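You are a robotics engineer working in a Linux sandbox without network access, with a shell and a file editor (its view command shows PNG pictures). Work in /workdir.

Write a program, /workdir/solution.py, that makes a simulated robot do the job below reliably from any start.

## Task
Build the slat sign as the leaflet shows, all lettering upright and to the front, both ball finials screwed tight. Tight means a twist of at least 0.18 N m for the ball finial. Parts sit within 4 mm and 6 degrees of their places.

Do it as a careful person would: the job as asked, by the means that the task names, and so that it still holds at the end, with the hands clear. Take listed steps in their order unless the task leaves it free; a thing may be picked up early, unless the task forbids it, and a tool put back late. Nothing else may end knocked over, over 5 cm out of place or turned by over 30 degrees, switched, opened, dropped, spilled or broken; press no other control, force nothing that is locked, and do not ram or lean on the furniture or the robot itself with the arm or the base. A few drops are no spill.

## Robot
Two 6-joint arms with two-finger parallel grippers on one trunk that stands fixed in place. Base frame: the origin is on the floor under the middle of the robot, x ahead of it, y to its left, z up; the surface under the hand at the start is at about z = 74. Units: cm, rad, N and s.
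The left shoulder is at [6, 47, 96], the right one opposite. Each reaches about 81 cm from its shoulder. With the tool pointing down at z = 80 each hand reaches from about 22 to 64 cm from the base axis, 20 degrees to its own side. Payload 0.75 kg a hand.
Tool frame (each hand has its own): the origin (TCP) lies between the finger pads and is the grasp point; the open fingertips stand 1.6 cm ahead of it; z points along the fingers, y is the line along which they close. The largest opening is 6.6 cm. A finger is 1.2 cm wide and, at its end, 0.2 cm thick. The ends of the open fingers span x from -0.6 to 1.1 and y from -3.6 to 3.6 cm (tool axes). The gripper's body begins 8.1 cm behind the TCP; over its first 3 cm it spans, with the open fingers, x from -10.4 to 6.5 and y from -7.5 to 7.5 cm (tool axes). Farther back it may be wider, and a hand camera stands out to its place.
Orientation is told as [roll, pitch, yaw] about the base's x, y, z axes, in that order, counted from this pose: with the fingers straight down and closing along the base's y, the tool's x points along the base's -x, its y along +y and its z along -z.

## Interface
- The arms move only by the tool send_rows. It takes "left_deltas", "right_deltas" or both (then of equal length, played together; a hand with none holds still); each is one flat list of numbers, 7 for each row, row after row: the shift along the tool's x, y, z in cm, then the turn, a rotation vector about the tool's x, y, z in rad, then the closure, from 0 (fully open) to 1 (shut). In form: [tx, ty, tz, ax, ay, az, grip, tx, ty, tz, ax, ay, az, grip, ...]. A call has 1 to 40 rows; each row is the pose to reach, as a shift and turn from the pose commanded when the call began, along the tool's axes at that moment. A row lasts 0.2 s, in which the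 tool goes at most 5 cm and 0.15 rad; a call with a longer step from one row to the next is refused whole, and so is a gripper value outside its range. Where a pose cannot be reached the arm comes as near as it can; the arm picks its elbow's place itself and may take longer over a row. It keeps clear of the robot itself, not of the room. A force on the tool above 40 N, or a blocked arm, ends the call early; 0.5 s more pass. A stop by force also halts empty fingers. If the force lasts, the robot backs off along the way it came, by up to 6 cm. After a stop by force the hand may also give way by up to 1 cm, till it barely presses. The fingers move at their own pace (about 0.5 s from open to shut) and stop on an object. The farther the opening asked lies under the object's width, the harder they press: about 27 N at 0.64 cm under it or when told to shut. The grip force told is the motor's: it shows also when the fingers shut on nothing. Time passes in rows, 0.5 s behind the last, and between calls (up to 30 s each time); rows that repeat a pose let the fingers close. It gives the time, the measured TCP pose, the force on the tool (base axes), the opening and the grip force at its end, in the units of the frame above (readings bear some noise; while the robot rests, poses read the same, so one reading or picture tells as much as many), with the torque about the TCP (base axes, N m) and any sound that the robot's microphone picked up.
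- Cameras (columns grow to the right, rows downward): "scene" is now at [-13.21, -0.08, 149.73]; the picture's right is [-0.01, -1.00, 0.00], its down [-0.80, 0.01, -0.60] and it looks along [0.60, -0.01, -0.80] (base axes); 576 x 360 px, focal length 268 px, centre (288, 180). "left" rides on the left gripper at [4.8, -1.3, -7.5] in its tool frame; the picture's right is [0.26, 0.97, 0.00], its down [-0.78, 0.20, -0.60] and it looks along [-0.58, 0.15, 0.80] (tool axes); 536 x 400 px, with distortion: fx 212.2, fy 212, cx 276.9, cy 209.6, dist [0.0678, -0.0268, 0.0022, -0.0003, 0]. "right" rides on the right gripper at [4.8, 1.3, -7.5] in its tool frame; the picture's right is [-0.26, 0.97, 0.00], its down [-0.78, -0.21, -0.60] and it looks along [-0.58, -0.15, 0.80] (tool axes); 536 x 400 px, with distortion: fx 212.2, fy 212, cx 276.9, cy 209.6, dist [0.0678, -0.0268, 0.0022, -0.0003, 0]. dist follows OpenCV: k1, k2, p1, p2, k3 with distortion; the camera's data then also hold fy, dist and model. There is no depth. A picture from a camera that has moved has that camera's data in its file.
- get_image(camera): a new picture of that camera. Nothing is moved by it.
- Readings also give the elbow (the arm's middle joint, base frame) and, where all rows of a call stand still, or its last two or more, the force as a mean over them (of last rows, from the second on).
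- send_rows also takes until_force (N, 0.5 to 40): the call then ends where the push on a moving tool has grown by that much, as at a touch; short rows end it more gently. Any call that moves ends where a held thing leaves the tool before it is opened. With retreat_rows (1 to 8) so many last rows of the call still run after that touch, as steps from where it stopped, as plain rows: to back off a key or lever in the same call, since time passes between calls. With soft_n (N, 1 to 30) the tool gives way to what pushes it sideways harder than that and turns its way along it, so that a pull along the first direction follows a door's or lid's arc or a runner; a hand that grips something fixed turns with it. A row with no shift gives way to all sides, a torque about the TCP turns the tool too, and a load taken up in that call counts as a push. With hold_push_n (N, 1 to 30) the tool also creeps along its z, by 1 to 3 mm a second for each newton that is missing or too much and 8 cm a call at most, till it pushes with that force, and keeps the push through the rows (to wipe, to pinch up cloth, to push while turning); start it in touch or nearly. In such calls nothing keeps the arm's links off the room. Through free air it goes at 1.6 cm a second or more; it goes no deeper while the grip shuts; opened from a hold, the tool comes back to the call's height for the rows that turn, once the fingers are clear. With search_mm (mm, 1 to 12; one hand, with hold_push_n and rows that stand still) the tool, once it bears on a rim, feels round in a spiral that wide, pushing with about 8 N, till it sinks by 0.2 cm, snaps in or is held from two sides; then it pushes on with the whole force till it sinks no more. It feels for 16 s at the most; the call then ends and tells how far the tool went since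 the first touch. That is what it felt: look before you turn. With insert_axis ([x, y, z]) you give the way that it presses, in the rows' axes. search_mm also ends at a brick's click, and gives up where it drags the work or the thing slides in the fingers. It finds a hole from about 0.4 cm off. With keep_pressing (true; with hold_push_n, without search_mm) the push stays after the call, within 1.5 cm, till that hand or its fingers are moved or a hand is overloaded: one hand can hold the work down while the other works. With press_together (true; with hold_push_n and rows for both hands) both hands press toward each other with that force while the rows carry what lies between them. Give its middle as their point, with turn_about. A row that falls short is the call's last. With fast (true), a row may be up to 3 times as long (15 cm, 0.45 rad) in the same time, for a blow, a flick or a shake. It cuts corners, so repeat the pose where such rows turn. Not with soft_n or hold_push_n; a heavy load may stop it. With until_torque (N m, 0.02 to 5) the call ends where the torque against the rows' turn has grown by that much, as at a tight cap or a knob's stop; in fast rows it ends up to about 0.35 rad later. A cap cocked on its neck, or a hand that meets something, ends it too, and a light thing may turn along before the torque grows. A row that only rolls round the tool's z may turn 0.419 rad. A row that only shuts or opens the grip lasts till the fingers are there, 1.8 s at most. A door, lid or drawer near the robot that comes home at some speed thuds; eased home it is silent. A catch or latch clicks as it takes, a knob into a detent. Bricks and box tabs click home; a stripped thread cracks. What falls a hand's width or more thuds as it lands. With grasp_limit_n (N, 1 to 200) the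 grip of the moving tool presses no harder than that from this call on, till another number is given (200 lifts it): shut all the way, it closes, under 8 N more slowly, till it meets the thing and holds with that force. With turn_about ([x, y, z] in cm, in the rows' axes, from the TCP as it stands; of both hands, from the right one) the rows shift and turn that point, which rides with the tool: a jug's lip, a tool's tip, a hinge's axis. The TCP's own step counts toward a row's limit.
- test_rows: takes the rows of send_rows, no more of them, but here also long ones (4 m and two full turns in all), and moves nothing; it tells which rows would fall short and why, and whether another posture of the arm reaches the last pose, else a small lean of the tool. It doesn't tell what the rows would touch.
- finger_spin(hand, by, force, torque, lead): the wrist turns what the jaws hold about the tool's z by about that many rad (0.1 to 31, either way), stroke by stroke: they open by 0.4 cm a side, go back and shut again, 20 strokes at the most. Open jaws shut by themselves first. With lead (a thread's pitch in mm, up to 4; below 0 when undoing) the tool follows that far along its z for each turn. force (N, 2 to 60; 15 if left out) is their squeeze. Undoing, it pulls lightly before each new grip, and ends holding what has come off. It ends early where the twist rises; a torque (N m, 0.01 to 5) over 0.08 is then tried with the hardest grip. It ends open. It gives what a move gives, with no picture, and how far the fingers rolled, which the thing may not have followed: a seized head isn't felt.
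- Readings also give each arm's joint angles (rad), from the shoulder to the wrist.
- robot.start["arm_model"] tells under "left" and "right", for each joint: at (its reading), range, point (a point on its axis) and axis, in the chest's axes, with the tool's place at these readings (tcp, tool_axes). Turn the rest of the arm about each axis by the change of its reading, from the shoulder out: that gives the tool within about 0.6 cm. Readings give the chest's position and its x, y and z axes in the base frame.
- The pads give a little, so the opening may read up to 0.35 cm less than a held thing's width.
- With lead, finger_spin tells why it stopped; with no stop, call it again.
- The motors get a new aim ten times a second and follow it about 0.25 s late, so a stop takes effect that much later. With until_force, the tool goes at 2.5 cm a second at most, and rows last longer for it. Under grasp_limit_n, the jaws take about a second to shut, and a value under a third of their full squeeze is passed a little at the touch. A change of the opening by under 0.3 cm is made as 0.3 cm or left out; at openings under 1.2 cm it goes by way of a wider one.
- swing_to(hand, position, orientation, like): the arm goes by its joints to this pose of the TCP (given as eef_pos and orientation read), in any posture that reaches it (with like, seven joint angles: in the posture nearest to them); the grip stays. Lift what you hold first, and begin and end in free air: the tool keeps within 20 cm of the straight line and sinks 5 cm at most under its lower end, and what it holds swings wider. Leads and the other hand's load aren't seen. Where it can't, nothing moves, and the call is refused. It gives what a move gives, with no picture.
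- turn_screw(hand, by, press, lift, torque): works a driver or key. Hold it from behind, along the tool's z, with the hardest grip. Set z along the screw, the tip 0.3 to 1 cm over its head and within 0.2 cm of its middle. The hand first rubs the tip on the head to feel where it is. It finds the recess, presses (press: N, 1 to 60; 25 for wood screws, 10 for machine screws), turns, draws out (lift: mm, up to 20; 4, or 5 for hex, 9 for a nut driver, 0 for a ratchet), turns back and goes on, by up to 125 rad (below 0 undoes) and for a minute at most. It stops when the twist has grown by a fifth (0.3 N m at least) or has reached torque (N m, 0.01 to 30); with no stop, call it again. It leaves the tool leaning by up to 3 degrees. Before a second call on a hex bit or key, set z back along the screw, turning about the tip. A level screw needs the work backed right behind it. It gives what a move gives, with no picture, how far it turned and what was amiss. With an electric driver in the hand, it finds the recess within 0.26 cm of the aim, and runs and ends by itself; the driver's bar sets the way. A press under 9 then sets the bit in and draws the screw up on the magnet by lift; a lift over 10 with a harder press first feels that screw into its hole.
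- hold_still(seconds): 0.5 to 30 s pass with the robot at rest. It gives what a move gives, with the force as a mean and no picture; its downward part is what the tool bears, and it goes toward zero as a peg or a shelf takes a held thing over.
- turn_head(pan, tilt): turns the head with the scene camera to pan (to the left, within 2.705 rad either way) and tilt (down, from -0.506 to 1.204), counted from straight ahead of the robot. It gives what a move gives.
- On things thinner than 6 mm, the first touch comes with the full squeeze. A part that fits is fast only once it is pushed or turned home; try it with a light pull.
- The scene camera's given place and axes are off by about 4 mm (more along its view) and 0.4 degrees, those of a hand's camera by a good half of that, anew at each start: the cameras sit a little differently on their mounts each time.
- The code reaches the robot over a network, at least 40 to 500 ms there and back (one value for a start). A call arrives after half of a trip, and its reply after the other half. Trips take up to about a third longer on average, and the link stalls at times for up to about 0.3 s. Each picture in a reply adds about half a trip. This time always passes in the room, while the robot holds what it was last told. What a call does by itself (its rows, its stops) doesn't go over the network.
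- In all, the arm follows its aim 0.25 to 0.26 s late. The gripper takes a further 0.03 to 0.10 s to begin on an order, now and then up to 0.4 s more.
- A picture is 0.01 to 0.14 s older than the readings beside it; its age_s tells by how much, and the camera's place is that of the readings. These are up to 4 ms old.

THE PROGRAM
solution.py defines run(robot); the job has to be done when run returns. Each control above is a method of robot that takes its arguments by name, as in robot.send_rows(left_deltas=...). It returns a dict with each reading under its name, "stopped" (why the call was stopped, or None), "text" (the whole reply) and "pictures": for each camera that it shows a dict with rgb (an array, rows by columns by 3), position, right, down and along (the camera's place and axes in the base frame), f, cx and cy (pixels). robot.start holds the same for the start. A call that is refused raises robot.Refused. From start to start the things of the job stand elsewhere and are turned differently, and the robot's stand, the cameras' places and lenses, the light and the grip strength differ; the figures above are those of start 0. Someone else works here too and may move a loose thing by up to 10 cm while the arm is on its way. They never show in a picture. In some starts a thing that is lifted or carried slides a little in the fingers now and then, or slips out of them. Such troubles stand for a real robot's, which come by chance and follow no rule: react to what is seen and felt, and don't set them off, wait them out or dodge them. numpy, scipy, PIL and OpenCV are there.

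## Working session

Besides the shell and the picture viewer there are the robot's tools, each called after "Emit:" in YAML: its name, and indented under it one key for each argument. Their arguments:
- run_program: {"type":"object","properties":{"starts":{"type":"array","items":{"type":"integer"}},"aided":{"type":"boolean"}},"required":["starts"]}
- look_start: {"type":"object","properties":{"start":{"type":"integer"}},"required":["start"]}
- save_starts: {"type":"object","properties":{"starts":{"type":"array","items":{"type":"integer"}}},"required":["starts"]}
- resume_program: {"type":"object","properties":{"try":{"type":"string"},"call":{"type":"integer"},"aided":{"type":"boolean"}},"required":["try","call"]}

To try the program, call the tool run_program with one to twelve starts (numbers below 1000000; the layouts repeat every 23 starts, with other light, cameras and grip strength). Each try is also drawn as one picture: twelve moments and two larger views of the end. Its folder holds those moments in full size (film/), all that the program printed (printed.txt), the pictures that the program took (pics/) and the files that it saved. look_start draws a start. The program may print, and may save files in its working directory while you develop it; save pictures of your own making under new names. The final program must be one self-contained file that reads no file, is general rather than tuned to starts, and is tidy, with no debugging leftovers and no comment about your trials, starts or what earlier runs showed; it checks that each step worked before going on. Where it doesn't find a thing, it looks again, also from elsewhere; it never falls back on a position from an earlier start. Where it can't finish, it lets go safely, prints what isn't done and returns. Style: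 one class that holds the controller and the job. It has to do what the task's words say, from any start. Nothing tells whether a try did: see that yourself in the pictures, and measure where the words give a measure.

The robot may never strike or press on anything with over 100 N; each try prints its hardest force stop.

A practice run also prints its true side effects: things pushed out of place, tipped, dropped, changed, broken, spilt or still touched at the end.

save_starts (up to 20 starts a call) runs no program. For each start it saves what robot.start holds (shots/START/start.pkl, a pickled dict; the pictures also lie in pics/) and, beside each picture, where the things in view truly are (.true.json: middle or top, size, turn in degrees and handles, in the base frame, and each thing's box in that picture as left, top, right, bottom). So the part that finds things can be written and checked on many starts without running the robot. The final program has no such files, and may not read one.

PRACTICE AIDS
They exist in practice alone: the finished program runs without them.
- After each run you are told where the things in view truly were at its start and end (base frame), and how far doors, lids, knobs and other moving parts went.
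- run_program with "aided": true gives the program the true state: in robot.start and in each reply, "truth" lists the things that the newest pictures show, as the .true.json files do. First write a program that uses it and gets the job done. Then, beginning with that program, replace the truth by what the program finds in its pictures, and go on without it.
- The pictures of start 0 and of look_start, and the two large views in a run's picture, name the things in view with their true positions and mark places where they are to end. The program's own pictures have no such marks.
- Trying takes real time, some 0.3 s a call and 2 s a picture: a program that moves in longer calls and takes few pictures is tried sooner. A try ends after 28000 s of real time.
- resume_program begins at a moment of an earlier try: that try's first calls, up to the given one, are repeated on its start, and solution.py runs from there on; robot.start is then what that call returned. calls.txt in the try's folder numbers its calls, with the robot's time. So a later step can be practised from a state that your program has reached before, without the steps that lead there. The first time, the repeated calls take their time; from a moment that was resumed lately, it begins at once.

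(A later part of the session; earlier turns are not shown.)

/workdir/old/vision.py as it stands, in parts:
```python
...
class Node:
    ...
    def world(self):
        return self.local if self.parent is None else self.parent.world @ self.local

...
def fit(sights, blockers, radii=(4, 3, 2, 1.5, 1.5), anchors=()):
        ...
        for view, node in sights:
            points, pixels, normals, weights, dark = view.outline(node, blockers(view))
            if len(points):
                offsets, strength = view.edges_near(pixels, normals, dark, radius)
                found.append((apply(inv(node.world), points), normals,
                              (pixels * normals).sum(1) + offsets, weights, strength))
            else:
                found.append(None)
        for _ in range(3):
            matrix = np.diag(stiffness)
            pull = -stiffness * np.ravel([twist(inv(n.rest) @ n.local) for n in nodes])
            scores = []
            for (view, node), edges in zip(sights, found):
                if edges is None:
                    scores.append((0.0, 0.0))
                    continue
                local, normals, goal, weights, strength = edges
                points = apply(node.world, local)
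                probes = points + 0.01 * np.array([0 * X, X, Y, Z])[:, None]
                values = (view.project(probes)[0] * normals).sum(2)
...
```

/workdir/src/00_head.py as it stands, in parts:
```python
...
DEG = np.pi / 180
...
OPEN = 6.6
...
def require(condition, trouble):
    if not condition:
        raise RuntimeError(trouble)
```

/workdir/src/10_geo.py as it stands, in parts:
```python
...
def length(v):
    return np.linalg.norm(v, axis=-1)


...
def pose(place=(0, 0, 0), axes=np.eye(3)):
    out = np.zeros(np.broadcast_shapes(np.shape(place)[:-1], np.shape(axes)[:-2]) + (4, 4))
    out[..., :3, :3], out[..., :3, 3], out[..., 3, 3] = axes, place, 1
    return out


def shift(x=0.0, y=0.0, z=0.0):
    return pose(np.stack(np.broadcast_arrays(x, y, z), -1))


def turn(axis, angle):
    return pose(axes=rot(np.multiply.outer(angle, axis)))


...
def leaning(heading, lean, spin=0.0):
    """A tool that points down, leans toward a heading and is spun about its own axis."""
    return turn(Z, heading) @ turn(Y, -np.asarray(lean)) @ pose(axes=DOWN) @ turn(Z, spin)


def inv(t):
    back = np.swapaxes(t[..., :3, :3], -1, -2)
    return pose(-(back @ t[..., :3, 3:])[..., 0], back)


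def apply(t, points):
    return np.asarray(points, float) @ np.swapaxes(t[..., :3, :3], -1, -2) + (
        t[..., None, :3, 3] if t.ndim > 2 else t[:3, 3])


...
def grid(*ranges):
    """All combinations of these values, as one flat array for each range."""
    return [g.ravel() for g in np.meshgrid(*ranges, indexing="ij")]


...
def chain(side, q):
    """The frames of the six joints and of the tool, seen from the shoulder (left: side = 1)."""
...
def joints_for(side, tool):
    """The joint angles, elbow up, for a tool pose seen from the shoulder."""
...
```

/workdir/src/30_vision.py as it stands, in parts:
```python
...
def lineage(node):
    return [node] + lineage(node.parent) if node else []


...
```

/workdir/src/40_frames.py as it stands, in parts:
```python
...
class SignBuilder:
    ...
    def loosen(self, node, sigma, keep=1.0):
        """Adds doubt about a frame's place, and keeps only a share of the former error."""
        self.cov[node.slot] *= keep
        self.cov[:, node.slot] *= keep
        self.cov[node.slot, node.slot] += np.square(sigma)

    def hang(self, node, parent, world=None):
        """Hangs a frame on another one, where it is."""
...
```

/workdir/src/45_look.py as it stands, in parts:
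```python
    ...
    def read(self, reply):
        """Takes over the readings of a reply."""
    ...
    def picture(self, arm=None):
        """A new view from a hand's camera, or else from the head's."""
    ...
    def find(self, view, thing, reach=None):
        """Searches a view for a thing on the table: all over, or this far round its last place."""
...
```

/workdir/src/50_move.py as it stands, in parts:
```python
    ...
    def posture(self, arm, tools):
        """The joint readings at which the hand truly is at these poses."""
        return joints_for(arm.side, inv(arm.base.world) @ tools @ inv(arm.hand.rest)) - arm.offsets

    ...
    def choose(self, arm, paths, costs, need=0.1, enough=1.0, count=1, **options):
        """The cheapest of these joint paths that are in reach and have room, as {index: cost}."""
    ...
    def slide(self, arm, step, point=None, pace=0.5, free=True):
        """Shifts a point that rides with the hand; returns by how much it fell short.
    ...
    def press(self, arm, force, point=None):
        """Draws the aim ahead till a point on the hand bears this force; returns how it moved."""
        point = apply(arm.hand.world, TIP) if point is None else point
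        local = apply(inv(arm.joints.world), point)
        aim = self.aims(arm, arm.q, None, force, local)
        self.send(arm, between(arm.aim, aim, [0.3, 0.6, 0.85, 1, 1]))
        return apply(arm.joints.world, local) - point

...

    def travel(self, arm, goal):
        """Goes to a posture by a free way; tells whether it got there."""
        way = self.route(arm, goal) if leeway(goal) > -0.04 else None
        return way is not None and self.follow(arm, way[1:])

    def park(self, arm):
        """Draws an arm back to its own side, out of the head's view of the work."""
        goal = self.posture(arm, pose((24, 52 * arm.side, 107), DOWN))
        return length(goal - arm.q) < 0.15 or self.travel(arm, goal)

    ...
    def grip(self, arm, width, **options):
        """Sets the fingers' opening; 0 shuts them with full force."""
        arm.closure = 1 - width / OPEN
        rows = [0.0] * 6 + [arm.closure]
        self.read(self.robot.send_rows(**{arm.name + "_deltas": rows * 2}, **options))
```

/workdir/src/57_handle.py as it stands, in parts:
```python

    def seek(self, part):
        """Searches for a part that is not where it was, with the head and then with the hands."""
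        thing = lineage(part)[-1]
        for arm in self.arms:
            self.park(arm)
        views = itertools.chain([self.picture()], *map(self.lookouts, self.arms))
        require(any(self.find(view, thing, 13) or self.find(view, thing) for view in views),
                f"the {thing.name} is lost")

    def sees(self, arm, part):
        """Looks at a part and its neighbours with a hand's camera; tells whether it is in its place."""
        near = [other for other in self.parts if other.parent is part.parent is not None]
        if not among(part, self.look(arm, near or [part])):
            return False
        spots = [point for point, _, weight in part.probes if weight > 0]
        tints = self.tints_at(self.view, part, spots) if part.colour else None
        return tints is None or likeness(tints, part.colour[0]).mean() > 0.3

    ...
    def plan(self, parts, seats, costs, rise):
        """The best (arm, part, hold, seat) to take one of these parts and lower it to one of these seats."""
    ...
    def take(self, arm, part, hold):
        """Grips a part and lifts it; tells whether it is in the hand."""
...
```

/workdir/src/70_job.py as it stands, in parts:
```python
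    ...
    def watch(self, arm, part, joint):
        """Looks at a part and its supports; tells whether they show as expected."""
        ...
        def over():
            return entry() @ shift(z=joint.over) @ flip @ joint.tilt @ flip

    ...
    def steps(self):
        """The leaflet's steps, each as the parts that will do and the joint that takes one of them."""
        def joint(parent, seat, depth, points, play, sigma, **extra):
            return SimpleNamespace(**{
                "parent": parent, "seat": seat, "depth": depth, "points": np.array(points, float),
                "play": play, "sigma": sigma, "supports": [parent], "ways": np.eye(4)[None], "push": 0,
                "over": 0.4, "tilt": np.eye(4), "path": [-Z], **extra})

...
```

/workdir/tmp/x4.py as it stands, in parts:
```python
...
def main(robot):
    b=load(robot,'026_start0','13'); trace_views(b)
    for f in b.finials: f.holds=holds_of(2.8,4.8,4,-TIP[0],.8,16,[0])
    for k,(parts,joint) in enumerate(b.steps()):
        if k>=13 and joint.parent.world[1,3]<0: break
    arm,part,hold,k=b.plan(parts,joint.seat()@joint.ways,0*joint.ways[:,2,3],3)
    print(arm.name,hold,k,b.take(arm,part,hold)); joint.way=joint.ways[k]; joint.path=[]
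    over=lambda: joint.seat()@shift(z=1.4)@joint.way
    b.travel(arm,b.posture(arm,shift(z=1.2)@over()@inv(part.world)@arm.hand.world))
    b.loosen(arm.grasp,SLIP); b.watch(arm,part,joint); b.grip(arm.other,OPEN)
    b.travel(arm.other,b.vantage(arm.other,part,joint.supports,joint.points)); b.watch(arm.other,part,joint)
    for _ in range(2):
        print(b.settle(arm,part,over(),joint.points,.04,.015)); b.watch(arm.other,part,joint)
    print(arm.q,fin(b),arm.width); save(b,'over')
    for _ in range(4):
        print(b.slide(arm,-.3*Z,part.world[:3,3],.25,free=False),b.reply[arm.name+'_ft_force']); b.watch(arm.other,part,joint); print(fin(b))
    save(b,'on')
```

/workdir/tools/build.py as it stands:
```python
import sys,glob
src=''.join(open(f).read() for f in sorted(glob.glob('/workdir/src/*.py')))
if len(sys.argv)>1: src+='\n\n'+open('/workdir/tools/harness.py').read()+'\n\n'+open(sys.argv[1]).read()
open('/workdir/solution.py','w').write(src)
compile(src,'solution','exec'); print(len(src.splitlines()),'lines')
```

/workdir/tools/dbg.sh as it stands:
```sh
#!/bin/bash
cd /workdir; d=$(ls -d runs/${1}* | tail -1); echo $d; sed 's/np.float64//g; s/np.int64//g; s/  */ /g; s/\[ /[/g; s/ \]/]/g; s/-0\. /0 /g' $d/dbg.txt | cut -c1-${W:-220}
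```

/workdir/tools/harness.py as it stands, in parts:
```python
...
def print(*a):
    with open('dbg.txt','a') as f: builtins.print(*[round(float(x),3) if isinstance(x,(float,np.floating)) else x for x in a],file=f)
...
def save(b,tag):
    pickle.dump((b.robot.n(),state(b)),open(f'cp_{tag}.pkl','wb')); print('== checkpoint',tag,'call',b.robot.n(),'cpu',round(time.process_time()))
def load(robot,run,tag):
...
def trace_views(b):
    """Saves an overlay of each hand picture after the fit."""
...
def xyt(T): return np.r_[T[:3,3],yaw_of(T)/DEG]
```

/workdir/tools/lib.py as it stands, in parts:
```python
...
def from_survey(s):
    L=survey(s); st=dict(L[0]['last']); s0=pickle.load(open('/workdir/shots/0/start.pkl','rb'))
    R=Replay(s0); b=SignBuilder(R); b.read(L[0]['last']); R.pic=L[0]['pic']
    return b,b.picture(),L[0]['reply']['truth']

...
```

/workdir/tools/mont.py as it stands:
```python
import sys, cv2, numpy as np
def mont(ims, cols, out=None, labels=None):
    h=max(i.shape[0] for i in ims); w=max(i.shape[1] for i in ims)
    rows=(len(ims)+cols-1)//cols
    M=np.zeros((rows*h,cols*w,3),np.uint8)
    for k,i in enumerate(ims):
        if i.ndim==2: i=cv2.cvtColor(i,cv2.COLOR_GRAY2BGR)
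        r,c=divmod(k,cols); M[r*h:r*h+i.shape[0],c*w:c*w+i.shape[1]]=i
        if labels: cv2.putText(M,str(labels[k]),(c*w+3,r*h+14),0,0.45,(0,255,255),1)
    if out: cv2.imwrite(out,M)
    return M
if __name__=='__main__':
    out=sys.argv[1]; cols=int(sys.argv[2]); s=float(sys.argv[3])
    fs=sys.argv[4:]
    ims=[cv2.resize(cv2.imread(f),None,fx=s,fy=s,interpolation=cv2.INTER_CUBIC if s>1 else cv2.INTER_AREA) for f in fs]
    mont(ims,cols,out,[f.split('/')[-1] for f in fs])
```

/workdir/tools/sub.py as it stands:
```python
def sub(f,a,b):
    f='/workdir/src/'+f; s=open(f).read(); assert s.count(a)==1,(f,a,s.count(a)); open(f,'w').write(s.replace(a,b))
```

View /workdir/tmp/m.png

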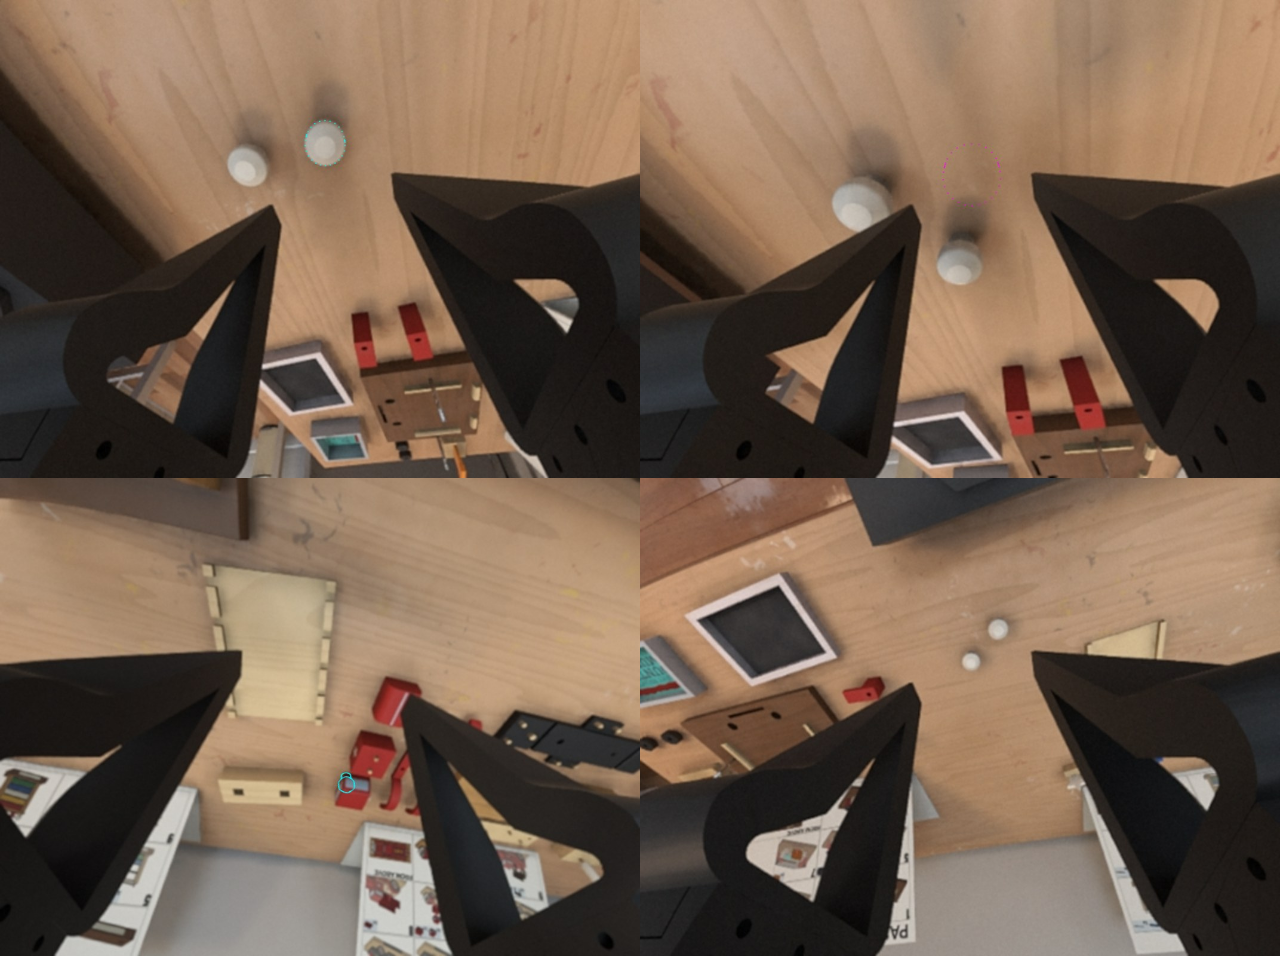

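```bash
cd /workdir && ls tmp/*.py tools; ls runs/018* | head; cat tmp/q_find.py 2>/dev/null | head -40; python - <<'E'
import pickle
L=pickle.load(open('runs/008_start24/log.pkl','rb'))
print(len(L)); 
for e in L: print({k:(type(v).__name__) for k,v in e.items()})
E
```

```text
tmp/an.py
tmp/b1.py
tmp/b2.py
tmp/c1.py
tmp/c2.py
tmp/col.py
tmp/det.py
tmp/det2.py
tmp/dm.py
tmp/e1.py
tmp/e2.py
tmp/e3.py
tmp/e4.py
tmp/e5.py
tmp/first.py
tmp/gap.py
tmp/h1.py
tmp/lay.py
tmp/m1.py
tmp/m2.py
tmp/m3.py
tmp/m4.py
tmp/m5.py
tmp/m6.py
tmp/q1.py
tmp/q2.py
tmp/reach.py
tmp/rep.py
tmp/s1.py
tmp/site.py
tmp/x1.py
tmp/x2.py
tmp/x3.py
tmp/x4.py
tmp/x5.py
tmp/x6.py
tmp/xr.py

tools:
base.py
build.py
dbg.sh
dev.py
dims.py
harness.py
kin.py
lib.py
mont.py
ov.py
res.sh
showlog.py
sub.py
calls.txt
film
film.png
log.pkl
pics
printed.txt
solution.py
2
{'tag': 'str', 'cam': 'str', 'pic': 'dict', 'last': 'dict', 'reply': 'dict'}
{'tag': 'str', 'cam': 'str', 'pic': 'dict', 'last': 'dict', 'reply': 'dict'}
```

```bash
cd /workdir && cat tmp/rep.py | head -30; cat > tmp/q3.py <<'E'
import sys; sys.path.insert(0,'tools')
import lib
from lib import *
src=open('src/45_look.py').read()
rec=[]
ol=lib.likely_places
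def lp(*a):
    r=ol(*a); rec.append([round(float(x[0]),2) for x in r[:4]]); return r
lib.likely_places=lp
for s in range(24,47):
    b,v,truth=from_survey(s); out=[]
    for thing in [b.spacer_rack,b.slat_rack,b.foot,b.post_rack,b.star_rack,b.leaflet,b.rail,*b.finials]:
        ok=b.find(v,thing); out.append(f"{thing.name[:6]}{'' if ok else '!'}{rec[-1][:3]}")
    print(s,' '.join(out).replace(' 0.','.').replace('[0.','[.').replace(',',''),flush=True)
E
python tmp/q3.py
```

```text
exec(open('/workdir/tools/lib.py').read())
def replay(run,show=None,verbose=True):
    L=pickle.load(open(run+'/log.pkl','rb')); s0=pickle.load(open('/workdir/shots/%d/start.pkl'%int(run.split('start')[1]),'rb'))
    R=Replay(s0); b=SignBuilder(R); 
    for a in b.arms: print('fingers',len(b.observe(a.view,a.fingers)), twist(inv(a.lens)@a.mount.rest)*[1,1,1,57,57,57], b.doubt(a.mount,a.hand)*[1,1,1,57,57,57])
    b.read(L[0]['last']); R.pic=L[0]['pic']; v=b.picture()
    for th in [b.spacer_rack,b.slat_rack,b.foot,b.post_rack,b.star_rack,b.leaflet,b.rail,*b.finials]:
        if not b.find(v,th): print('   NOT FOUND',th.name)
    b.read_label(v); V=[]
    for i,l in enumerate(L[1:],1):
        b.read(l['last']); R.pic=l['pic']; arm=b.left if l['cam']=='left' else b.right; v=b.picture(arm); t0=time.time()
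        nodes=[p for p in b.parts if p.known]; c0=arm.camera.world
        fit=b.best_fit(v,nodes); got=b.observe(v,nodes)
        if verbose and fit: print(i,l['cam'][0],l['tag'],f'{time.time()-t0:.1f}s merit {fit.merit:.2f} surprise {fit.surprise:.0f}',len(got),twist(inv(c0)@arm.camera.world)*[1,1,1,57,57,57],' '.join(f'{n.name[:2]}{w:.0f}/{s*100:.0f}' for n,w,s in zip(nodes,fit.shown,fit.shares) if w>5))
        v.pose=arm.camera.world; v.fixed=SimpleNamespace(world=v.pose); v.ov=overlay(b,v,nodes+arm.fingers,2); v.camera=v.fixed; V.append(v)
    return b,V,L
if __name__=='__main__':
    b,V,L=replay(sys.argv[1])
    for a in b.arms: print(a.offsets/DEG,a.base.rest[:3,3], b.doubt(a.hand,b.foot)*[1,1,1,57,57,57])
    ims=[wire(b,V[i-1],[b.post_rack,b.star_rack,b.slat_rack,b.spacer_rack],V[i-1].ov,2)[::-1,::-1].copy() for i in eval(sys.argv[2])]
    mont(ims,2,'tmp/a.png')
24 spacer[.91.78.77] slat r[1.0.8.8] foot[.82.8.69] post r[.81.75.73] star r[1.0.96.94] leafle[1.0.88.85] cross [.59.56.56] finial[.89.88.84] finial[.89.87.84]
25 spacer[1.0.8.8] slat r[1.0.8.79] foot[.85.79.61] post r[.96.8.78] star r[1.0.96.96] leafle[.95.89.78] cross [.71.59.57] finial[.96.87.74] finial[.96.88.74]
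26 spacer[.9.72.7] slat r[.97.8.79] foot[.96.75.58] post r[.88.8.8] star r[1.0.92.91] leafle[1.0.88.86] cross [.65.6.58] finial[.99.99.8] finial[.99.99.8]
27 spacer[.93.76.73] slat r[1.0.8.8] foot[.87.76.66] post r[.85.78.77] star r[1.0.92.92] leafle[1.0.89.85] cross [.67.56.56] finial[.97.89.83] finial[.97.89.83]
28 spacer[.97.78.76] slat r[.98.79.79] foot[.9.71.61] post r[.84.78.77] star r[1.0.94.81] leafle[.89.78.78] cross [.57.5.5] finial[1.0 1.0.77] finial[1.0 1.0.77]
29 spacer[1.0.8.8] slat r[.99.8.8] foot[.95.78.66] post r[.93.82.79] star r[1.0.93.93] leafle[.98.89.89] cross [.63.6.59] finial[.99.97.78] finial[.99.97.78]
30 spacer[.97.8.79] slat r[.99.8.79] foot[.98.77.74] post r[.88.8.8] star r[1.0.86.81] leafle[1.0.89.83] cross [.66.6.55] finial[1.0.97.82] finial[1.0.97.82]
31 spacer[.97.78.75] slat r[1.0.8.79] foot[.92.73.61] post r[.8.8.74] star r[1.0.93.92] leafle[1.0.89.88] cross ![.61.58.56] finial[1.0.99.89] finial[1.0.99.89]
32 spacer[.95.8.78] slat r[1.0.79.78] foot[.94.68.61] post r[.86.8.77] star r[1.0.96.94] leafle[1.0.89.88] cross [.64.6.53] finial[.96.86.8] finial[.96.86.8]
33 spacer[.95.78.78] slat r[.98.8.79] foot[.93.71.58] post r[.68.62.58] star r[1.0.96.95] leafle[1.0.78.77] cross [.61.59.58] finial[.96.95.82] finial[.96.95.81]
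34 spacer[.96.77.76] slat r[1.0.8.8] foot[.97.67.63] post r[.86.79.77] star r[1.0.94.94] leafle[1.0.88.8] cross [.6.58.57] finial[.95.94.86] finial[.95.94.86]
35 spacer[1.0.8.79] slat r[1.0.8.8] foot[.97.73.7] post r[.85.74.73] star r[1.0.94.94] leafle[1.0.88.78] cross [.65.62.6] finial[.88.86.85] finial[.88.86.85]
36 spacer[.97.79.79] slat r[.99.81.78] foot[.78.63.5] post r[.9.8.78] star r[1.0.94.94] leafle[.95.77.74] cross [.75.65.57] finial[.98.95.73] finial[.98.95.74]
37 spacer[.97.8.79] slat r[1.0.8.8] foot[.91.78.6] post r[.91.81.77] star r[1.0.94.93] leafle[1.0.89.85] cross [.7.59.57] finial[1.0.99.88] finial[1.0.99.87]
38 spacer[.99.81.8] slat r[1.0.8.8] foot[.98.76.66] post r[.86.85.8] star r[1.0.93.88] leafle[1.0.87.83] cross [.68.62.59] finial[.99.96.94] finial[.99.96.94]
39 spacer[.96.78.77] slat r[.99.8.79] foot[.95.72.6] post r[.87.8.79] star r[1.0.95.94] leafle[.91.89.89] cross [.63.57.56] finial[1.0.98.95] finial[1.0.98.95]
40 spacer[1.0.8.8] slat r[1.0.81.8] foot[.93.65.65] post r[.76.74.72] star r[1.0.94.94] leafle[1.0.89.85] cross [.64.61.57] finial[.92.91.8] finial[.92.91.8]
41 spacer[.99.81.78] slat r[1.0.8.8] foot[.87.71.59] post r[.9.84.78] star r[1.0.94.93] leafle[1.0.89.89] cross [.71.61.57] finial[.97.91.86] finial[.97.91.86]
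42 spacer[.97.8.8] slat r[.97.79.78] foot[.95.72.62] post r[.89.88.71] star r[1.0.99.94] leafle[.99.89.88] cross [.72.59.57] finial[.98.86.83] finial[.98.85.82]
43 spacer[.98.8.78] slat r[1.0.8.8] foot[.96.72.59] post r[.87.8.8] star r[1.0.87.85] leafle[1.0.87.85] cross [.6.57.55] finial[.98.97.91] finial![.98.97.91]
44 spacer[.97.78.78] slat r[1.0.8.8] foot[.9.76.67] post r[.91.8.78] star r[1.0.94.93] leafle[1.0.89.88] cross [.64.62.6] finial[1.0.97.86] finial[1.0.97.87]
45 spacer[1.0.81.79] slat r[.98.8.77] foot[.95.74.65] post r[.84.81.65] star r[1.0.95.88] leafle[.96.88.84] cross [.72.59.55] finial[.99.99.79] finial[.99.99.79]
46 spacer[.98.76.72] slat r[.97.8.79] foot[.97.7.62] post r[.82.79.77] star r[1.0.94.9] leafle[1.0.88.88] cross [.62.56.56] finial[.96.95.83] finial[.96.95.83]
```

```bash
cd /workdir && python - <<'E'
import sys; sys.path.insert(0,'tools')
from sub import sub
s=open('src/55_find.py').read()
s=s[:s.index('    def seek(self')]+'''    def views_round(self, place):
        """Yields views of the table round a place: from the nearer hand, the head and the other hand."""
        for arm in sorted(self.arms, key=lambda arm: length(arm.hand.world[:3, 3] - place)):
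            self.park(arm.other)
            heading, lean, spin, distance = grid(np.arange(0, 360, 30) * DEG, [0, 0.25, 0.5],
                                                 np.arange(4) * np.pi / 2, [24, 30])
            eyes = pose(place) @ leaning(heading, lean, spin) @ shift(z=-distance) @ turn(Y, 20 * DEG)
            postures = self.posture(arm, eyes @ pose(-arm.lens[:3, 3]))
            costs = 8 * lean + 0.1 * distance + length(postures - arm.q)
            if any(self.travel(arm, postures[i]) for i in self.choose(arm, postures[:, None], costs, 2, 3)):
                self.grip(arm, OPEN)
                yield self.picture(arm)
            self.park(arm)
            yield self.picture()

    def seek(self, part):
        """Searches for a part that is not where it was: first round that place, and then all over."""
        thing = lineage(part)[-1]
        if not any(self.find(view, thing, 12) for view in self.views_round(thing.world[:3, 3])):
            views = itertools.chain([self.picture()], *map(self.lookouts, self.arms))
            require(any(self.find(view, thing) for view in views), f"the {thing.name} is lost")
        print('sought', thing.name, xyt(thing.world))

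'''+s[s.index('    def sees(self'):] if '    def sees(self' in s else None
E
grep -n "def seek\|def sees" src/*
```

```text
src/57_handle.py:2:    def seek(self, part):
src/57_handle.py:11:    def sees(self, arm, part):
```

```bash
cd /workdir && python - <<'E'
s=open('src/57_handle.py').read()
s='''
    def views_round(self, place):
        """Yields views of the table round a place: from the nearer hand, the head and the other hand."""
        for arm in sorted(self.arms, key=lambda arm: length(arm.hand.world[:3, 3] - place)):
            self.park(arm.other)
            heading, lean, spin, distance = grid(np.arange(0, 360, 30) * DEG, [0, 0.25, 0.5],
                                                 np.arange(4) * np.pi / 2, [24, 30])
            eyes = pose(place) @ leaning(heading, lean, spin) @ shift(z=-distance) @ turn(Y, 20 * DEG)
            postures = self.posture(arm, eyes @ pose(-arm.lens[:3, 3]))
            costs = 8 * lean + 0.1 * distance + length(postures - arm.q)
            if any(self.travel(arm, postures[i]) for i in self.choose(arm, postures[:, None], costs, 2, 3)):
                self.grip(arm, OPEN)
                yield self.picture(arm)
            self.park(arm)
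            yield self.picture()

    def seek(self, part):
        """Searches for a part that is not where it was: first round that place, and then all over."""
        thing = lineage(part)[-1]
        if not any(self.find(view, thing, 12) for view in self.views_round(thing.world[:3, 3])):
            views = itertools.chain([self.picture()], *map(self.lookouts, self.arms))
            require(any(self.find(view, thing) for view in views), f"the {thing.name} is lost")
        print('sought', thing.name, xyt(thing.world))

'''+s[s.index('    def sees(self'):]
open('src/57_handle.py','w').write(s)
s=open('tmp/x4.py').read()
s=s.replace('''    arm,part,hold,k=b.plan(parts,joint.seat()@joint.ways,0*joint.ways[:,2,3],3)
    print(arm.name,hold,k,b.take(arm,part,hold)); joint''','''    for _ in range(3):
        arm,part,hold,k=b.plan(parts,joint.seat()@joint.ways,0*joint.ways[:,2,3],3)
        if b.take(arm,part,hold): break
    joint''')
open('tmp/x4.py','w').write(s)
E
python tools/build.py tmp/x4.py
```

```text
1816 lines
```

Emit:
resume_program:
  try: "026_start0"
  call: 621
  aided: true

```text
start 0: the program ran to its end; ended at 1483 s after 71 calls; force stops 0; side effects: slat finial1 is still touched; picture: runs/028_start0/film.png
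truly, at the start (base frame, cm): sign foot middle [63.0, -7.2, 75.8], turned -77.0 degrees; grooved post middle [66.1, 19.7, 86.5], turned -79.0 degrees; grooved post middle [67.6, 11.8, 86.5], turned 101.0 degrees; spacer strip middle [37.9, -31.7, 75.6], turned -87.0 degrees; green slat middle [46.9, 15.3, 75.9], turned -80.0 degrees; spacer strip middle [41.8, -31.5, 75.6], turned -87.0 degrees; blue slat middle [35.1, 13.3, 75.9], turned -80.0 degrees; spacer strip middle [45.7, -31.2, 75.6], turned -87.0 degrees; white slat middle [50.8, 16.0, 75.9], turned -80.0 degrees; spacer strip middle [49.6, -31.0, 75.6], turned -87.0 degrees; yellow slat middle [39.0, 14.0, 75.9], turned -80.0 degrees; spacer strip middle [53.5, -30.8, 75.6], turned -87.0 degrees; red slat middle [42.9, 14.7, 75.9], turned -80.0 degrees; cross rail middle [50.2, -6.5, 74.7], turned -99.0 degrees; red star middle [64.0, -33.4, 77.3], turned -77.0 degrees; white star middle [65.6, -40.2, 77.3], turned -77.0 degrees
truly, at the end (base frame, cm): sign foot middle [27.8, -1.1, 75.8], turned -85.0 degrees; grooved post middle [27.0, 7.7, 86.9], turned -85.0 degrees; grooved post middle [28.6, -10.0, 86.9], turned 95.0 degrees; spacer strip middle [27.8, -1.2, 92.7], turned -85.0 degrees; green slat middle [27.8, -1.1, 79.8], turned -85.0 degrees; spacer strip middle [27.8, -1.2, 89.0], turned -85.0 degrees; blue slat middle [27.8, -1.2, 83.5], turned -85.0 degrees; spacer strip middle [27.8, -1.2, 85.3], turned -85.0 degrees; white slat middle [27.8, -1.2, 87.2], turned -85.0 degrees; spacer strip middle [27.8, -1.1, 81.7], turned -85.0 degrees; yellow slat middle [27.8, -1.2, 90.9], turned -85.0 degrees; spacer strip middle [27.8, -1.1, 78.0], turned 95.0 degrees; red slat middle [27.8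, -1.2, 94.6], turned -85.0 degrees; cross rail middle [27.7, -1.2, 97.1], turned -85.0 degrees; red star middle [64.0, -33.4, 77.3], turned -77.0 degrees; white star middle [65.6, -40.2, 77.3], turned -77.0 degrees
```

```bash
cd /workdir && tools/dbg.sh
```

```text
runs/028_start0
sought finial [68.68 -41.65 74. 89.75]
take finial right short [0.08 -0.07 0.04] width 2.46
 held 1 2.46 [0.22 0.07 1.63 0.01 -0.01 0.]
# 661 seen 2 [[0.13, -0.3, 2.57]] [0.79 1.63 1.83]
vantage [0.82 1.17] [(0), (239.99999999999997), (55.0), (180.0), (14)]
# 665 seen 3 [[-0.17, -0.4, 2.82]] [0.74 0.5 0.58]
0.028
# 672 seen 3 [[0.02, -0.03, 1.4]] [0.77 0.51 0.62]
0.031
# 679 seen 3 [[0.03, -0.02, 1.43]] [0.8 0.51 0.62]
[1.05 0.27 1.37 -0.07 1.52 -2.21] [([27.8, -1.1, 75.8], -85.0, 0)] 2.44
== checkpoint over call 680 cpu 5
[0.01 -0.06 -0.1] [2.2, 3.4, 1.5]
# 682 seen 3 [[0.1, -0.01, 1.25]] [0.8 0.51 0.6]
[([27.8, -1.1, 75.8], -85.0, 0)]
[0.03 0.01 -0.04] [2.2, 2.4, 0.7]
# 685 seen 3 [[0.09, 0.01, 1.0]] [0.8 0.5 0.6]
[([27.8, -1.1, 75.8], -85.0, 0)]
[-0.05 0.01 -0.22] [3.0, 3.6, 4.0]
# 688 seen 3 [[0.06, -0.05, 0.94]] [0.8 0.5 0.59]
[([27.8, -1.1, 75.8], -85.0, 0)]
[0.01 0.02 -0.04] [1.6, 2.2, 3.0]
# 691 seen 3 [[0.01, -0.05, 0.69]] [0.75 0.46 0.59]
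[([27.8, -1.1, 75.8], -85.0, 0)]
== checkpoint on call 692 cpu 5
calls 692 cpu 5
```

```bash
cd /workdir && ls runs/028_start0/v* | xargs -n1 basename | tr '\n' ' '; cd runs/028_start0; python ../../tools/mont.py ../../tmp/m.png 2 0.6 $(ls v* | sed -n 3p) v0661.jpg v0679.jpg v0691.jpg
```

```text
v0626.jpg v0628.jpg v0637.jpg v0639.jpg v0641.jpg v0644.jpg v0647.jpg v0649.jpg v0658.jpg v0661.jpg v0665.jpg v0672.jpg v0679.jpg v0682.jpg v0685.jpg v0688.jpg v0691.jpg 
```

View /workdir/tmp/m.png

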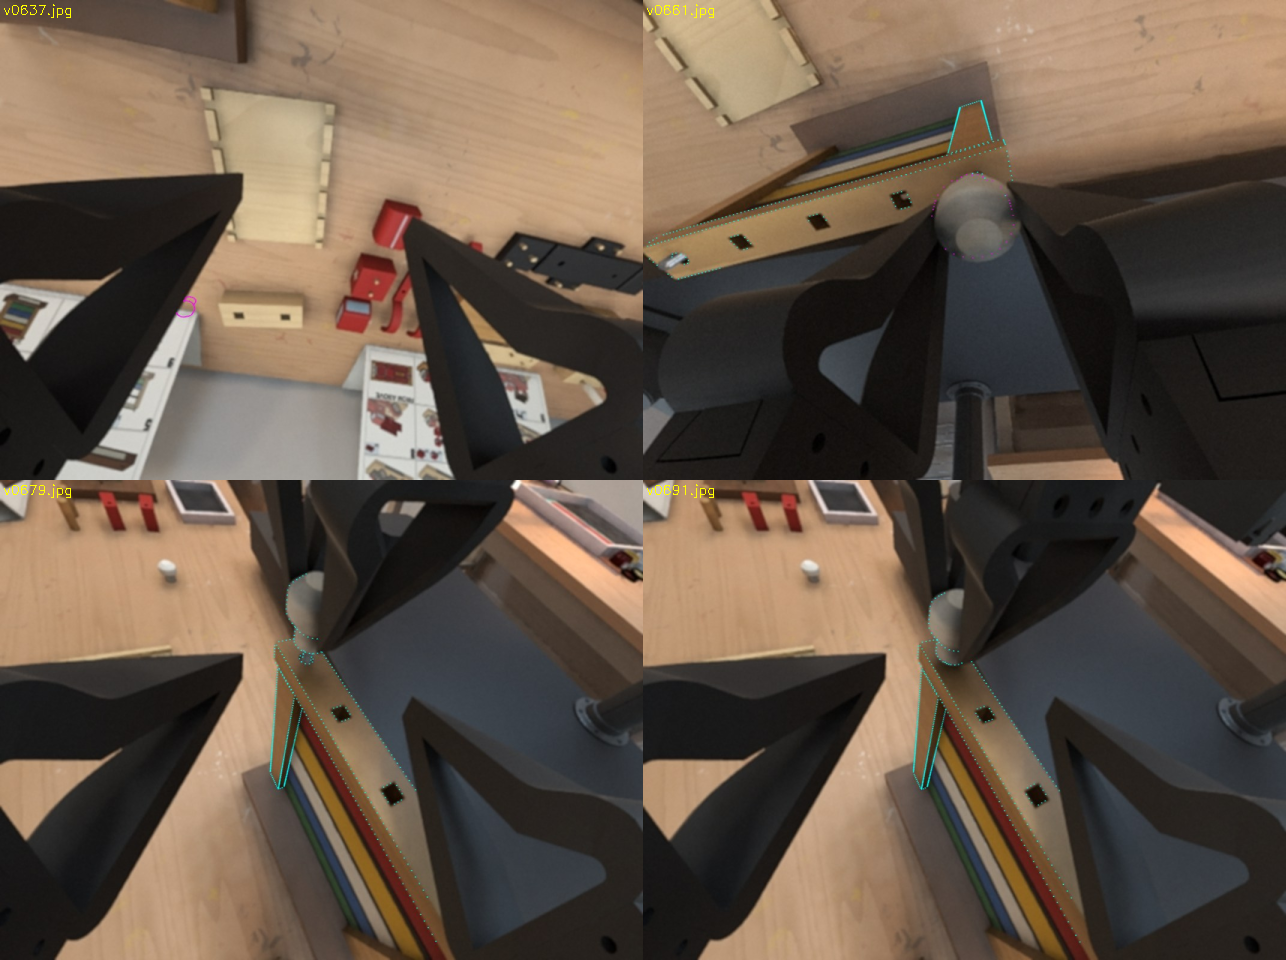

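```bash
cd /workdir && cat > tmp/x4.py <<'E'
def fin(b):
    return [(t['centre'],t['yaw'],t['tilt']) for t in b.robot.truth if t['name'] in('ball finial','sign foot') and t['centre'][1]>-30]
def main(robot):
    b=load(robot,'028_start0','on'); trace_views(b)
    for k,(parts,joint) in enumerate(b.steps()):
        if k>=13 and joint.parent.world[1,3]<0: break
    arm=b.right; part=arm.held; joint.way=pose(axes=(inv(joint.seat())@part.world)[:3,:3]); 
    for f in (3,6):
        print(b.press(arm,-f*Z,part.world[:3,3]),b.reply[arm.name+'_ft_force']); b.watch(arm.other,part,joint); print(fin(b))
    b.press(arm,-3*Z,part.world[:3,3]); save(b,'pressed')
    for by in (3,6,12,25):
        b.read(robot.finger_spin(hand='right',by=by,force=15,torque=.3,lead=1.0)); print({k:v for k,v in b.reply.items() if not k.startswith(('left','chest','text','truth','pic','head'))})
        b.picture(arm.other); print(fin(b), arm.hand.world[:3,3])
        if b.reply['stopped']: break
E
python tools/build.py tmp/x4.py
```

```text
1808 lines
```

Emit:
resume_program:
  try: "028_start0"
  call: 692
  aided: true

```text
start 0: the program ran to its end; ended at 1721 s after 13 calls; force stops 0; side effects: none; picture: runs/029_start0/film.png
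truly, at the start (base frame, cm): sign foot middle [63.0, -7.2, 75.8], turned -77.0 degrees; grooved post middle [66.1, 19.7, 86.5], turned -79.0 degrees; grooved post middle [67.6, 11.8, 86.5], turned 101.0 degrees; spacer strip middle [37.9, -31.7, 75.6], turned -87.0 degrees; green slat middle [46.9, 15.3, 75.9], turned -80.0 degrees; spacer strip middle [41.8, -31.5, 75.6], turned -87.0 degrees; blue slat middle [35.1, 13.3, 75.9], turned -80.0 degrees; spacer strip middle [45.7, -31.2, 75.6], turned -87.0 degrees; white slat middle [50.8, 16.0, 75.9], turned -80.0 degrees; spacer strip middle [49.6, -31.0, 75.6], turned -87.0 degrees; yellow slat middle [39.0, 14.0, 75.9], turned -80.0 degrees; spacer strip middle [53.5, -30.8, 75.6], turned -87.0 degrees; red slat middle [42.9, 14.7, 75.9], turned -80.0 degrees; cross rail middle [50.2, -6.5, 74.7], turned -99.0 degrees; red star middle [64.0, -33.4, 77.3], turned -77.0 degrees; white star middle [65.6, -40.2, 77.3], turned -77.0 degrees
truly, at the end (base frame, cm): sign foot middle [27.8, -1.1, 75.8], turned -85.0 degrees; grooved post middle [27.0, 7.7, 86.9], turned -85.0 degrees; grooved post middle [28.6, -10.0, 86.9], turned 95.0 degrees; spacer strip middle [27.8, -1.2, 92.7], turned -85.0 degrees; green slat middle [27.8, -1.2, 79.8], turned -85.0 degrees; spacer strip middle [27.8, -1.2, 89.0], turned -85.0 degrees; blue slat middle [27.8, -1.1, 83.5], turned -85.0 degrees; spacer strip middle [27.8, -1.2, 85.3], turned -85.0 degrees; white slat middle [27.8, -1.2, 87.2], turned -85.0 degrees; spacer strip middle [27.8, -1.1, 81.7], turned -85.0 degrees; yellow slat middle [27.8, -1.2, 90.9], turned -85.0 degrees; spacer strip middle [27.8, -1.2, 78.0], turned 95.0 degrees; red slat middle [27.8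, -1.2, 94.6], turned -85.0 degrees; cross rail middle [27.7, -1.1, 97.1], turned -85.0 degrees; white star middle [65.6, -40.2, 77.3], turned -77.0 degrees; ball finial middle [34.2, -54.9, 75.6], turned -4.0 degrees
```

```bash
cd /workdir && W=700 tools/dbg.sh
```

```text
runs/029_start0
[0.04 0.03 0.] [0.4, 1.1, 5.6]
# 694 seen 3 [[0.04, -0.09, 0.7]] [0.73 0.45 0.58]
[([27.8, -1.1, 75.8], -85.0, 0)]
[0.02 0.01 -0.] [1.8, 2.8, 10.2]
# 696 seen 3 [[0.04, -0.1, 0.71]] [0.72 0.44 0.57]
[([27.8, -1.1, 75.8], -85.0, 0)]
== checkpoint pressed call 697 cpu 1
# 698 finger_spin fingers rolled: 3.002 | strokes: 2
{'stopped': None, 'clock': 1496.3, 'right_eef_pos': [28.62, -10.21, 100.16], 'right_orientation': [-0.063, -0.035, 0.272], 'right_ft_force': [-0.7, -1.8, 0.7], 'right_mean force': [-0.24, -0.84, 1.34], 'right_torque': [-0.01, -0.04, 0.07], 'right_grip_width': 3.84, 'right_grasp_force': 0.0, 'right_joint angles': [1.052, 0.269, 0.0, 1.408, -0.068, 1.484, 0.785], 'right_elbow': [12.8, -35.09, 123.29], 'fingers rolled': 3.002, 'strokes': 2}
[([27.8, -1.1, 75.8], -85.0, 0)] [28.09 -10.14 100.27]
# 700 finger_spin fingers rolled: 5.829 | strokes: 7
{'stopped': None, 'clock': 1583.4, 'right_eef_pos': [29.26, -9.98, 100.73], 'right_orientation': [0.04, -0.052, -1.677], 'right_ft_force': [2.7, 3.8, 0.1], 'right_mean force': [2.13, 3.64, 1.39], 'right_torque': [-0.02, 0.06, 0.07], 'right_grip_width': 6.6, 'right_grasp_force': 0.1, 'right_joint angles': [1.037, 0.293, 0.0, 1.354, -0.058, 1.524, 2.716], 'right_elbow': [13.31, -34.61, 123.0], 'fingers rolled': 5.829, 'strokes': 7}
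[([27.8, -1.1, 75.8], -85.0, 0)] [28.74 -9.9 100.85]
# 702 finger_spin fingers rolled: 4.416 | strokes: 4
{'stopped': None, 'clock': 1650.6, 'right_eef_pos': [29.46, -9.95, 99.72], 'right_orientation': [0.044, -0.042, -2.031], 'right_ft_force': [-0.9, -1.2, 0.3], 'right_mean force': [-1.01, -0.38, 0.27], 'right_torque': [-0.02, -0.05, 0.03], 'right_grip_width': 6.58, 'right_grasp_force': 0.1, 'right_joint angles': [1.028, 0.307, 0.0, 1.367, -0.047, 1.504, 3.061], 'right_elbow': [13.59, -34.41, 122.8], 'fingers rolled': 4.416, 'strokes': 4}
[([27.8, -1.1, 75.8], -85.0, 0)] [28.95 -9.86 99.85]
# 704 finger_spin fingers rolled: 0.052 | strokes: 3
{'stopped': None, 'clock': 1720.7, 'right_eef_pos': [29.91, -10.16, 100.22], 'right_orientation': [0.033, -0.047, -2.044], 'right_ft_force': [-0.1, 1.6, 1.5], 'right_mean force': [0.45, 1.52, 1.27], 'right_torque': [-0.08, -0.03, -0.02], 'right_grip_width': 6.6, 'right_grasp_force': 0.1, 'right_joint angles': [1.012, 0.312, 0.0, 1.344, -0.037, 1.529, 3.056], 'right_elbow': [13.9, -34.4, 122.68], 'fingers rolled': 0.052, 'strokes': 3}
[([27.8, -1.1, 75.8], -85.0, 0)] [29.41 -10.07 100.36]
calls 705 cpu 1
```

```bash
cd /workdir && python - <<'E'
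import pickle,cv2,numpy as np,sys
sys.path.insert(0,'tools')
from mont import mont
L=pickle.load(open('runs/029_start0/log.pkl','rb'))
ims=[]
for n,kw,r in L:
    if n=='get_image':
        im=cv2.imdecode(r['pictures']['left']['rgb'],1)[:,:,::-1]; ims.append(cv2.resize(im[20:220,150:370],None,fx=2,fy=2,interpolation=cv2.INTER_CUBIC))
    if n=='finger_spin': print(kw,[l for l in r['text'].split('\n') if not l.startswith(('left','chest','head'))][-6:])
mont(ims,3,'tmp/m.png')
E
```

```text
{'hand': 'right', 'by': 3, 'force': 15, 'torque': 0.3, 'lead': 1.0} ['right_grip_width: 3.84', 'right_grasp_force: 0.0', 'right_joint angles: [1.052, 0.269, 0.0, 1.408, -0.068, 1.484, 0.785]', 'right_elbow: [12.8, -35.09, 123.29]', 'fingers rolled: 3.002', 'strokes: 2']
{'hand': 'right', 'by': 6, 'force': 15, 'torque': 0.3, 'lead': 1.0} ['right_grip_width: 6.6', 'right_grasp_force: 0.1', 'right_joint angles: [1.037, 0.293, 0.0, 1.354, -0.058, 1.524, 2.716]', 'right_elbow: [13.31, -34.61, 123.0]', 'fingers rolled: 5.829', 'strokes: 7']
{'hand': 'right', 'by': 12, 'force': 15, 'torque': 0.3, 'lead': 1.0} ['right_grip_width: 6.58', 'right_grasp_force: 0.1', 'right_joint angles: [1.028, 0.307, 0.0, 1.367, -0.047, 1.504, 3.061]', 'right_elbow: [13.59, -34.41, 122.8]', 'fingers rolled: 4.416', 'strokes: 4']
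{'hand': 'right', 'by': 25, 'force': 15, 'torque': 0.3, 'lead': 1.0} ['right_grip_width: 6.6', 'right_grasp_force: 0.1', 'right_joint angles: [1.012, 0.312, 0.0, 1.344, -0.037, 1.529, 3.056]', 'right_elbow: [13.9, -34.4, 122.68]', 'fingers rolled: 0.052', 'strokes: 3']
```

View /workdir/tmp/m.png

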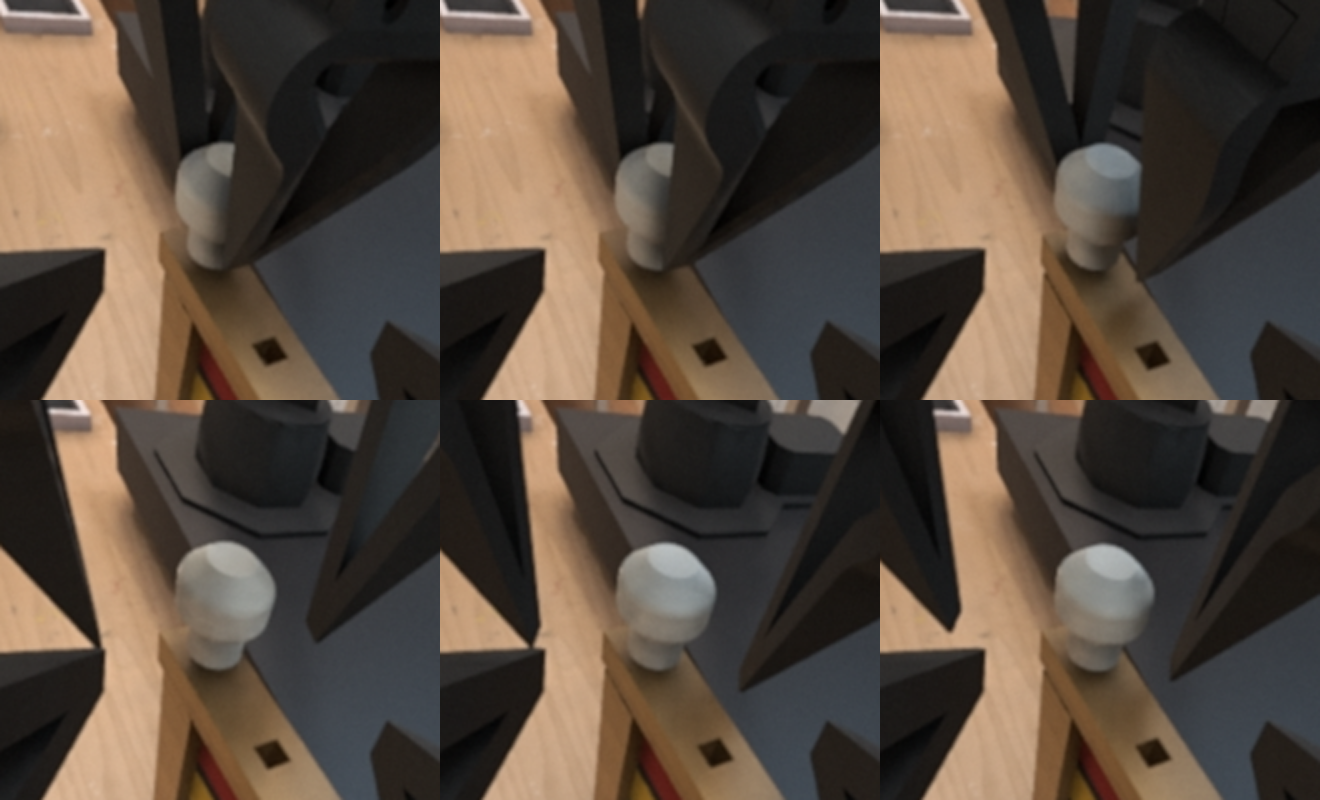

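```bash
cd /workdir && python - <<'E'
import sys; sys.path.insert(0,'tools')
from sub import sub
sub('50_move.py','''    def travel(self, arm, goal):''','''    def roll(self, arm, angle, pace=0.4, **options):
        """Turns the wrist alone, about the tool's z; tells whether nothing stopped it."""
        start, angles = arm.q[5], np.linspace(0, angle, int(abs(angle) / pace) + 2)[1:]
        rows = np.outer(angles, np.eye(7)[5]) + arm.closure * np.eye(7)[6]
        self.read(self.robot.send_rows(**{arm.name + "_deltas": rows.ravel().tolist()}, **options))
        arm.aim = chain(arm.side, arm.q)[6] if self.reply["stopped"] else arm.aim @ turn(Z, angle)
        return not self.reply["stopped"]

    def travel(self, arm, goal):''')
E
cat > tmp/x4.py <<'E'
def fin(b):
    return [(t['centre'],t['yaw'],t['tilt']) for t in b.robot.truth if t['name'] in('ball finial','sign foot') and t['centre'][1]>-30]
def main(robot):
    b=load(robot,'029_start0','pressed'); trace_views(b)
    for k,(parts,joint) in enumerate(b.steps()):
        if k>=13 and joint.parent.world[1,3]<0: break
    arm=b.right; part=arm.held; joint.way=pose(axes=(inv(joint.seat())@part.world)[:3,:3])
    b.hang(part,joint.parent); arm.held=None
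    for stroke in range(12):
        out=[]
        for goal in (0,2.8):
            b.roll(arm,goal-joints_for(arm.side,arm.aim)[5]); out+=[b.reply['right_torque'][2],(joints_for(arm.side,arm.aim)[5]-arm.q[5])]
        w=arm.width; b.grip(arm,4.2); b.roll(arm,-5.6); t0=b.reply['right_torque'][2]
        b.loosen(part,[.03,.03,.15,.005,.005,0]); b.watch(arm.other,part,joint)
        miss=apply(part.world,.8*Z)-apply(arm.hand.world,1.6*Z)
        print(stroke,np.array(out),t0,w,'miss',miss,fin(b),b.reply['right_ft_force'])
        if (inv(joint.seat())@part.world)[2,3]<.15: break
        if length(miss)>.1: b.slide(arm,miss)
        b.grip(arm,0,grasp_limit_n=8)
    save(b,'near')
E
python tools/build.py tmp/x4.py
```

```text
1822 lines
```

Emit:
resume_program:
  try: "029_start0"
  call: 697
  aided: true

```text
start 0: the program ran to its end; ended at 1644 s after 84 calls; force stops 0; side effects: slat finial1 is still touched; picture: runs/030_start0/film.png
truly, at the start (base frame, cm): sign foot middle [63.0, -7.2, 75.8], turned -77.0 degrees; grooved post middle [66.1, 19.7, 86.5], turned -79.0 degrees; grooved post middle [67.6, 11.8, 86.5], turned 101.0 degrees; spacer strip middle [37.9, -31.7, 75.6], turned -87.0 degrees; green slat middle [46.9, 15.3, 75.9], turned -80.0 degrees; spacer strip middle [41.8, -31.5, 75.6], turned -87.0 degrees; blue slat middle [35.1, 13.3, 75.9], turned -80.0 degrees; spacer strip middle [45.7, -31.2, 75.6], turned -87.0 degrees; white slat middle [50.8, 16.0, 75.9], turned -80.0 degrees; spacer strip middle [49.6, -31.0, 75.6], turned -87.0 degrees; yellow slat middle [39.0, 14.0, 75.9], turned -80.0 degrees; spacer strip middle [53.5, -30.8, 75.6], turned -87.0 degrees; red slat middle [42.9, 14.7, 75.9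], turned -80.0 degrees; cross rail middle [50.2, -6.5, 74.7], turned -99.0 degrees; red star middle [64.0, -33.4, 77.3], turned -77.0 degrees; white star middle [65.6, -40.2, 77.3], turned -77.0 degrees
truly, at the end (base frame, cm): sign foot middle [29.4, -1.2, 75.8], turned -81.0 degrees; grooved post middle [27.9, 7.9, 86.9], turned -81.0 degrees; grooved post middle [30.5, -9.7, 87.4], turned 99.0 degrees; spacer strip middle [29.1, -0.8, 93.0], turned -82.0 degrees; green slat middle [29.4, -1.0, 80.1], turned -81.0 degrees; spacer strip middle [29.2, -0.9, 89.3], turned -82.0 degrees; blue slat middle [29.3, -1.0, 83.8], turned -81.0 degrees; spacer strip middle [29.3, -0.9, 85.6], turned -82.0 degrees; white slat middle [29.2, -0.9, 87.4], turned -82.0 degrees; spacer strip middle [29.4, -1.0, 81.9], turned -81.0 degrees; yellow slat middle [29.1, -0.8, 91.1], turned -82.0 degrees; spacer strip middle [29.4, -1.1, 78.2], turned 99.0 degrees; red slat middle [29.0, -0.7, 94.8], turned -82.0 degrees; cross rail middle [29.0, -0.6, 97.3], turned -82.0 degrees; white star middle [65.6, -40.2, 77.3], turned -77.0 degrees; ball finial middle [34.2, -54.9, 75.6], turned -4.0 degrees
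```

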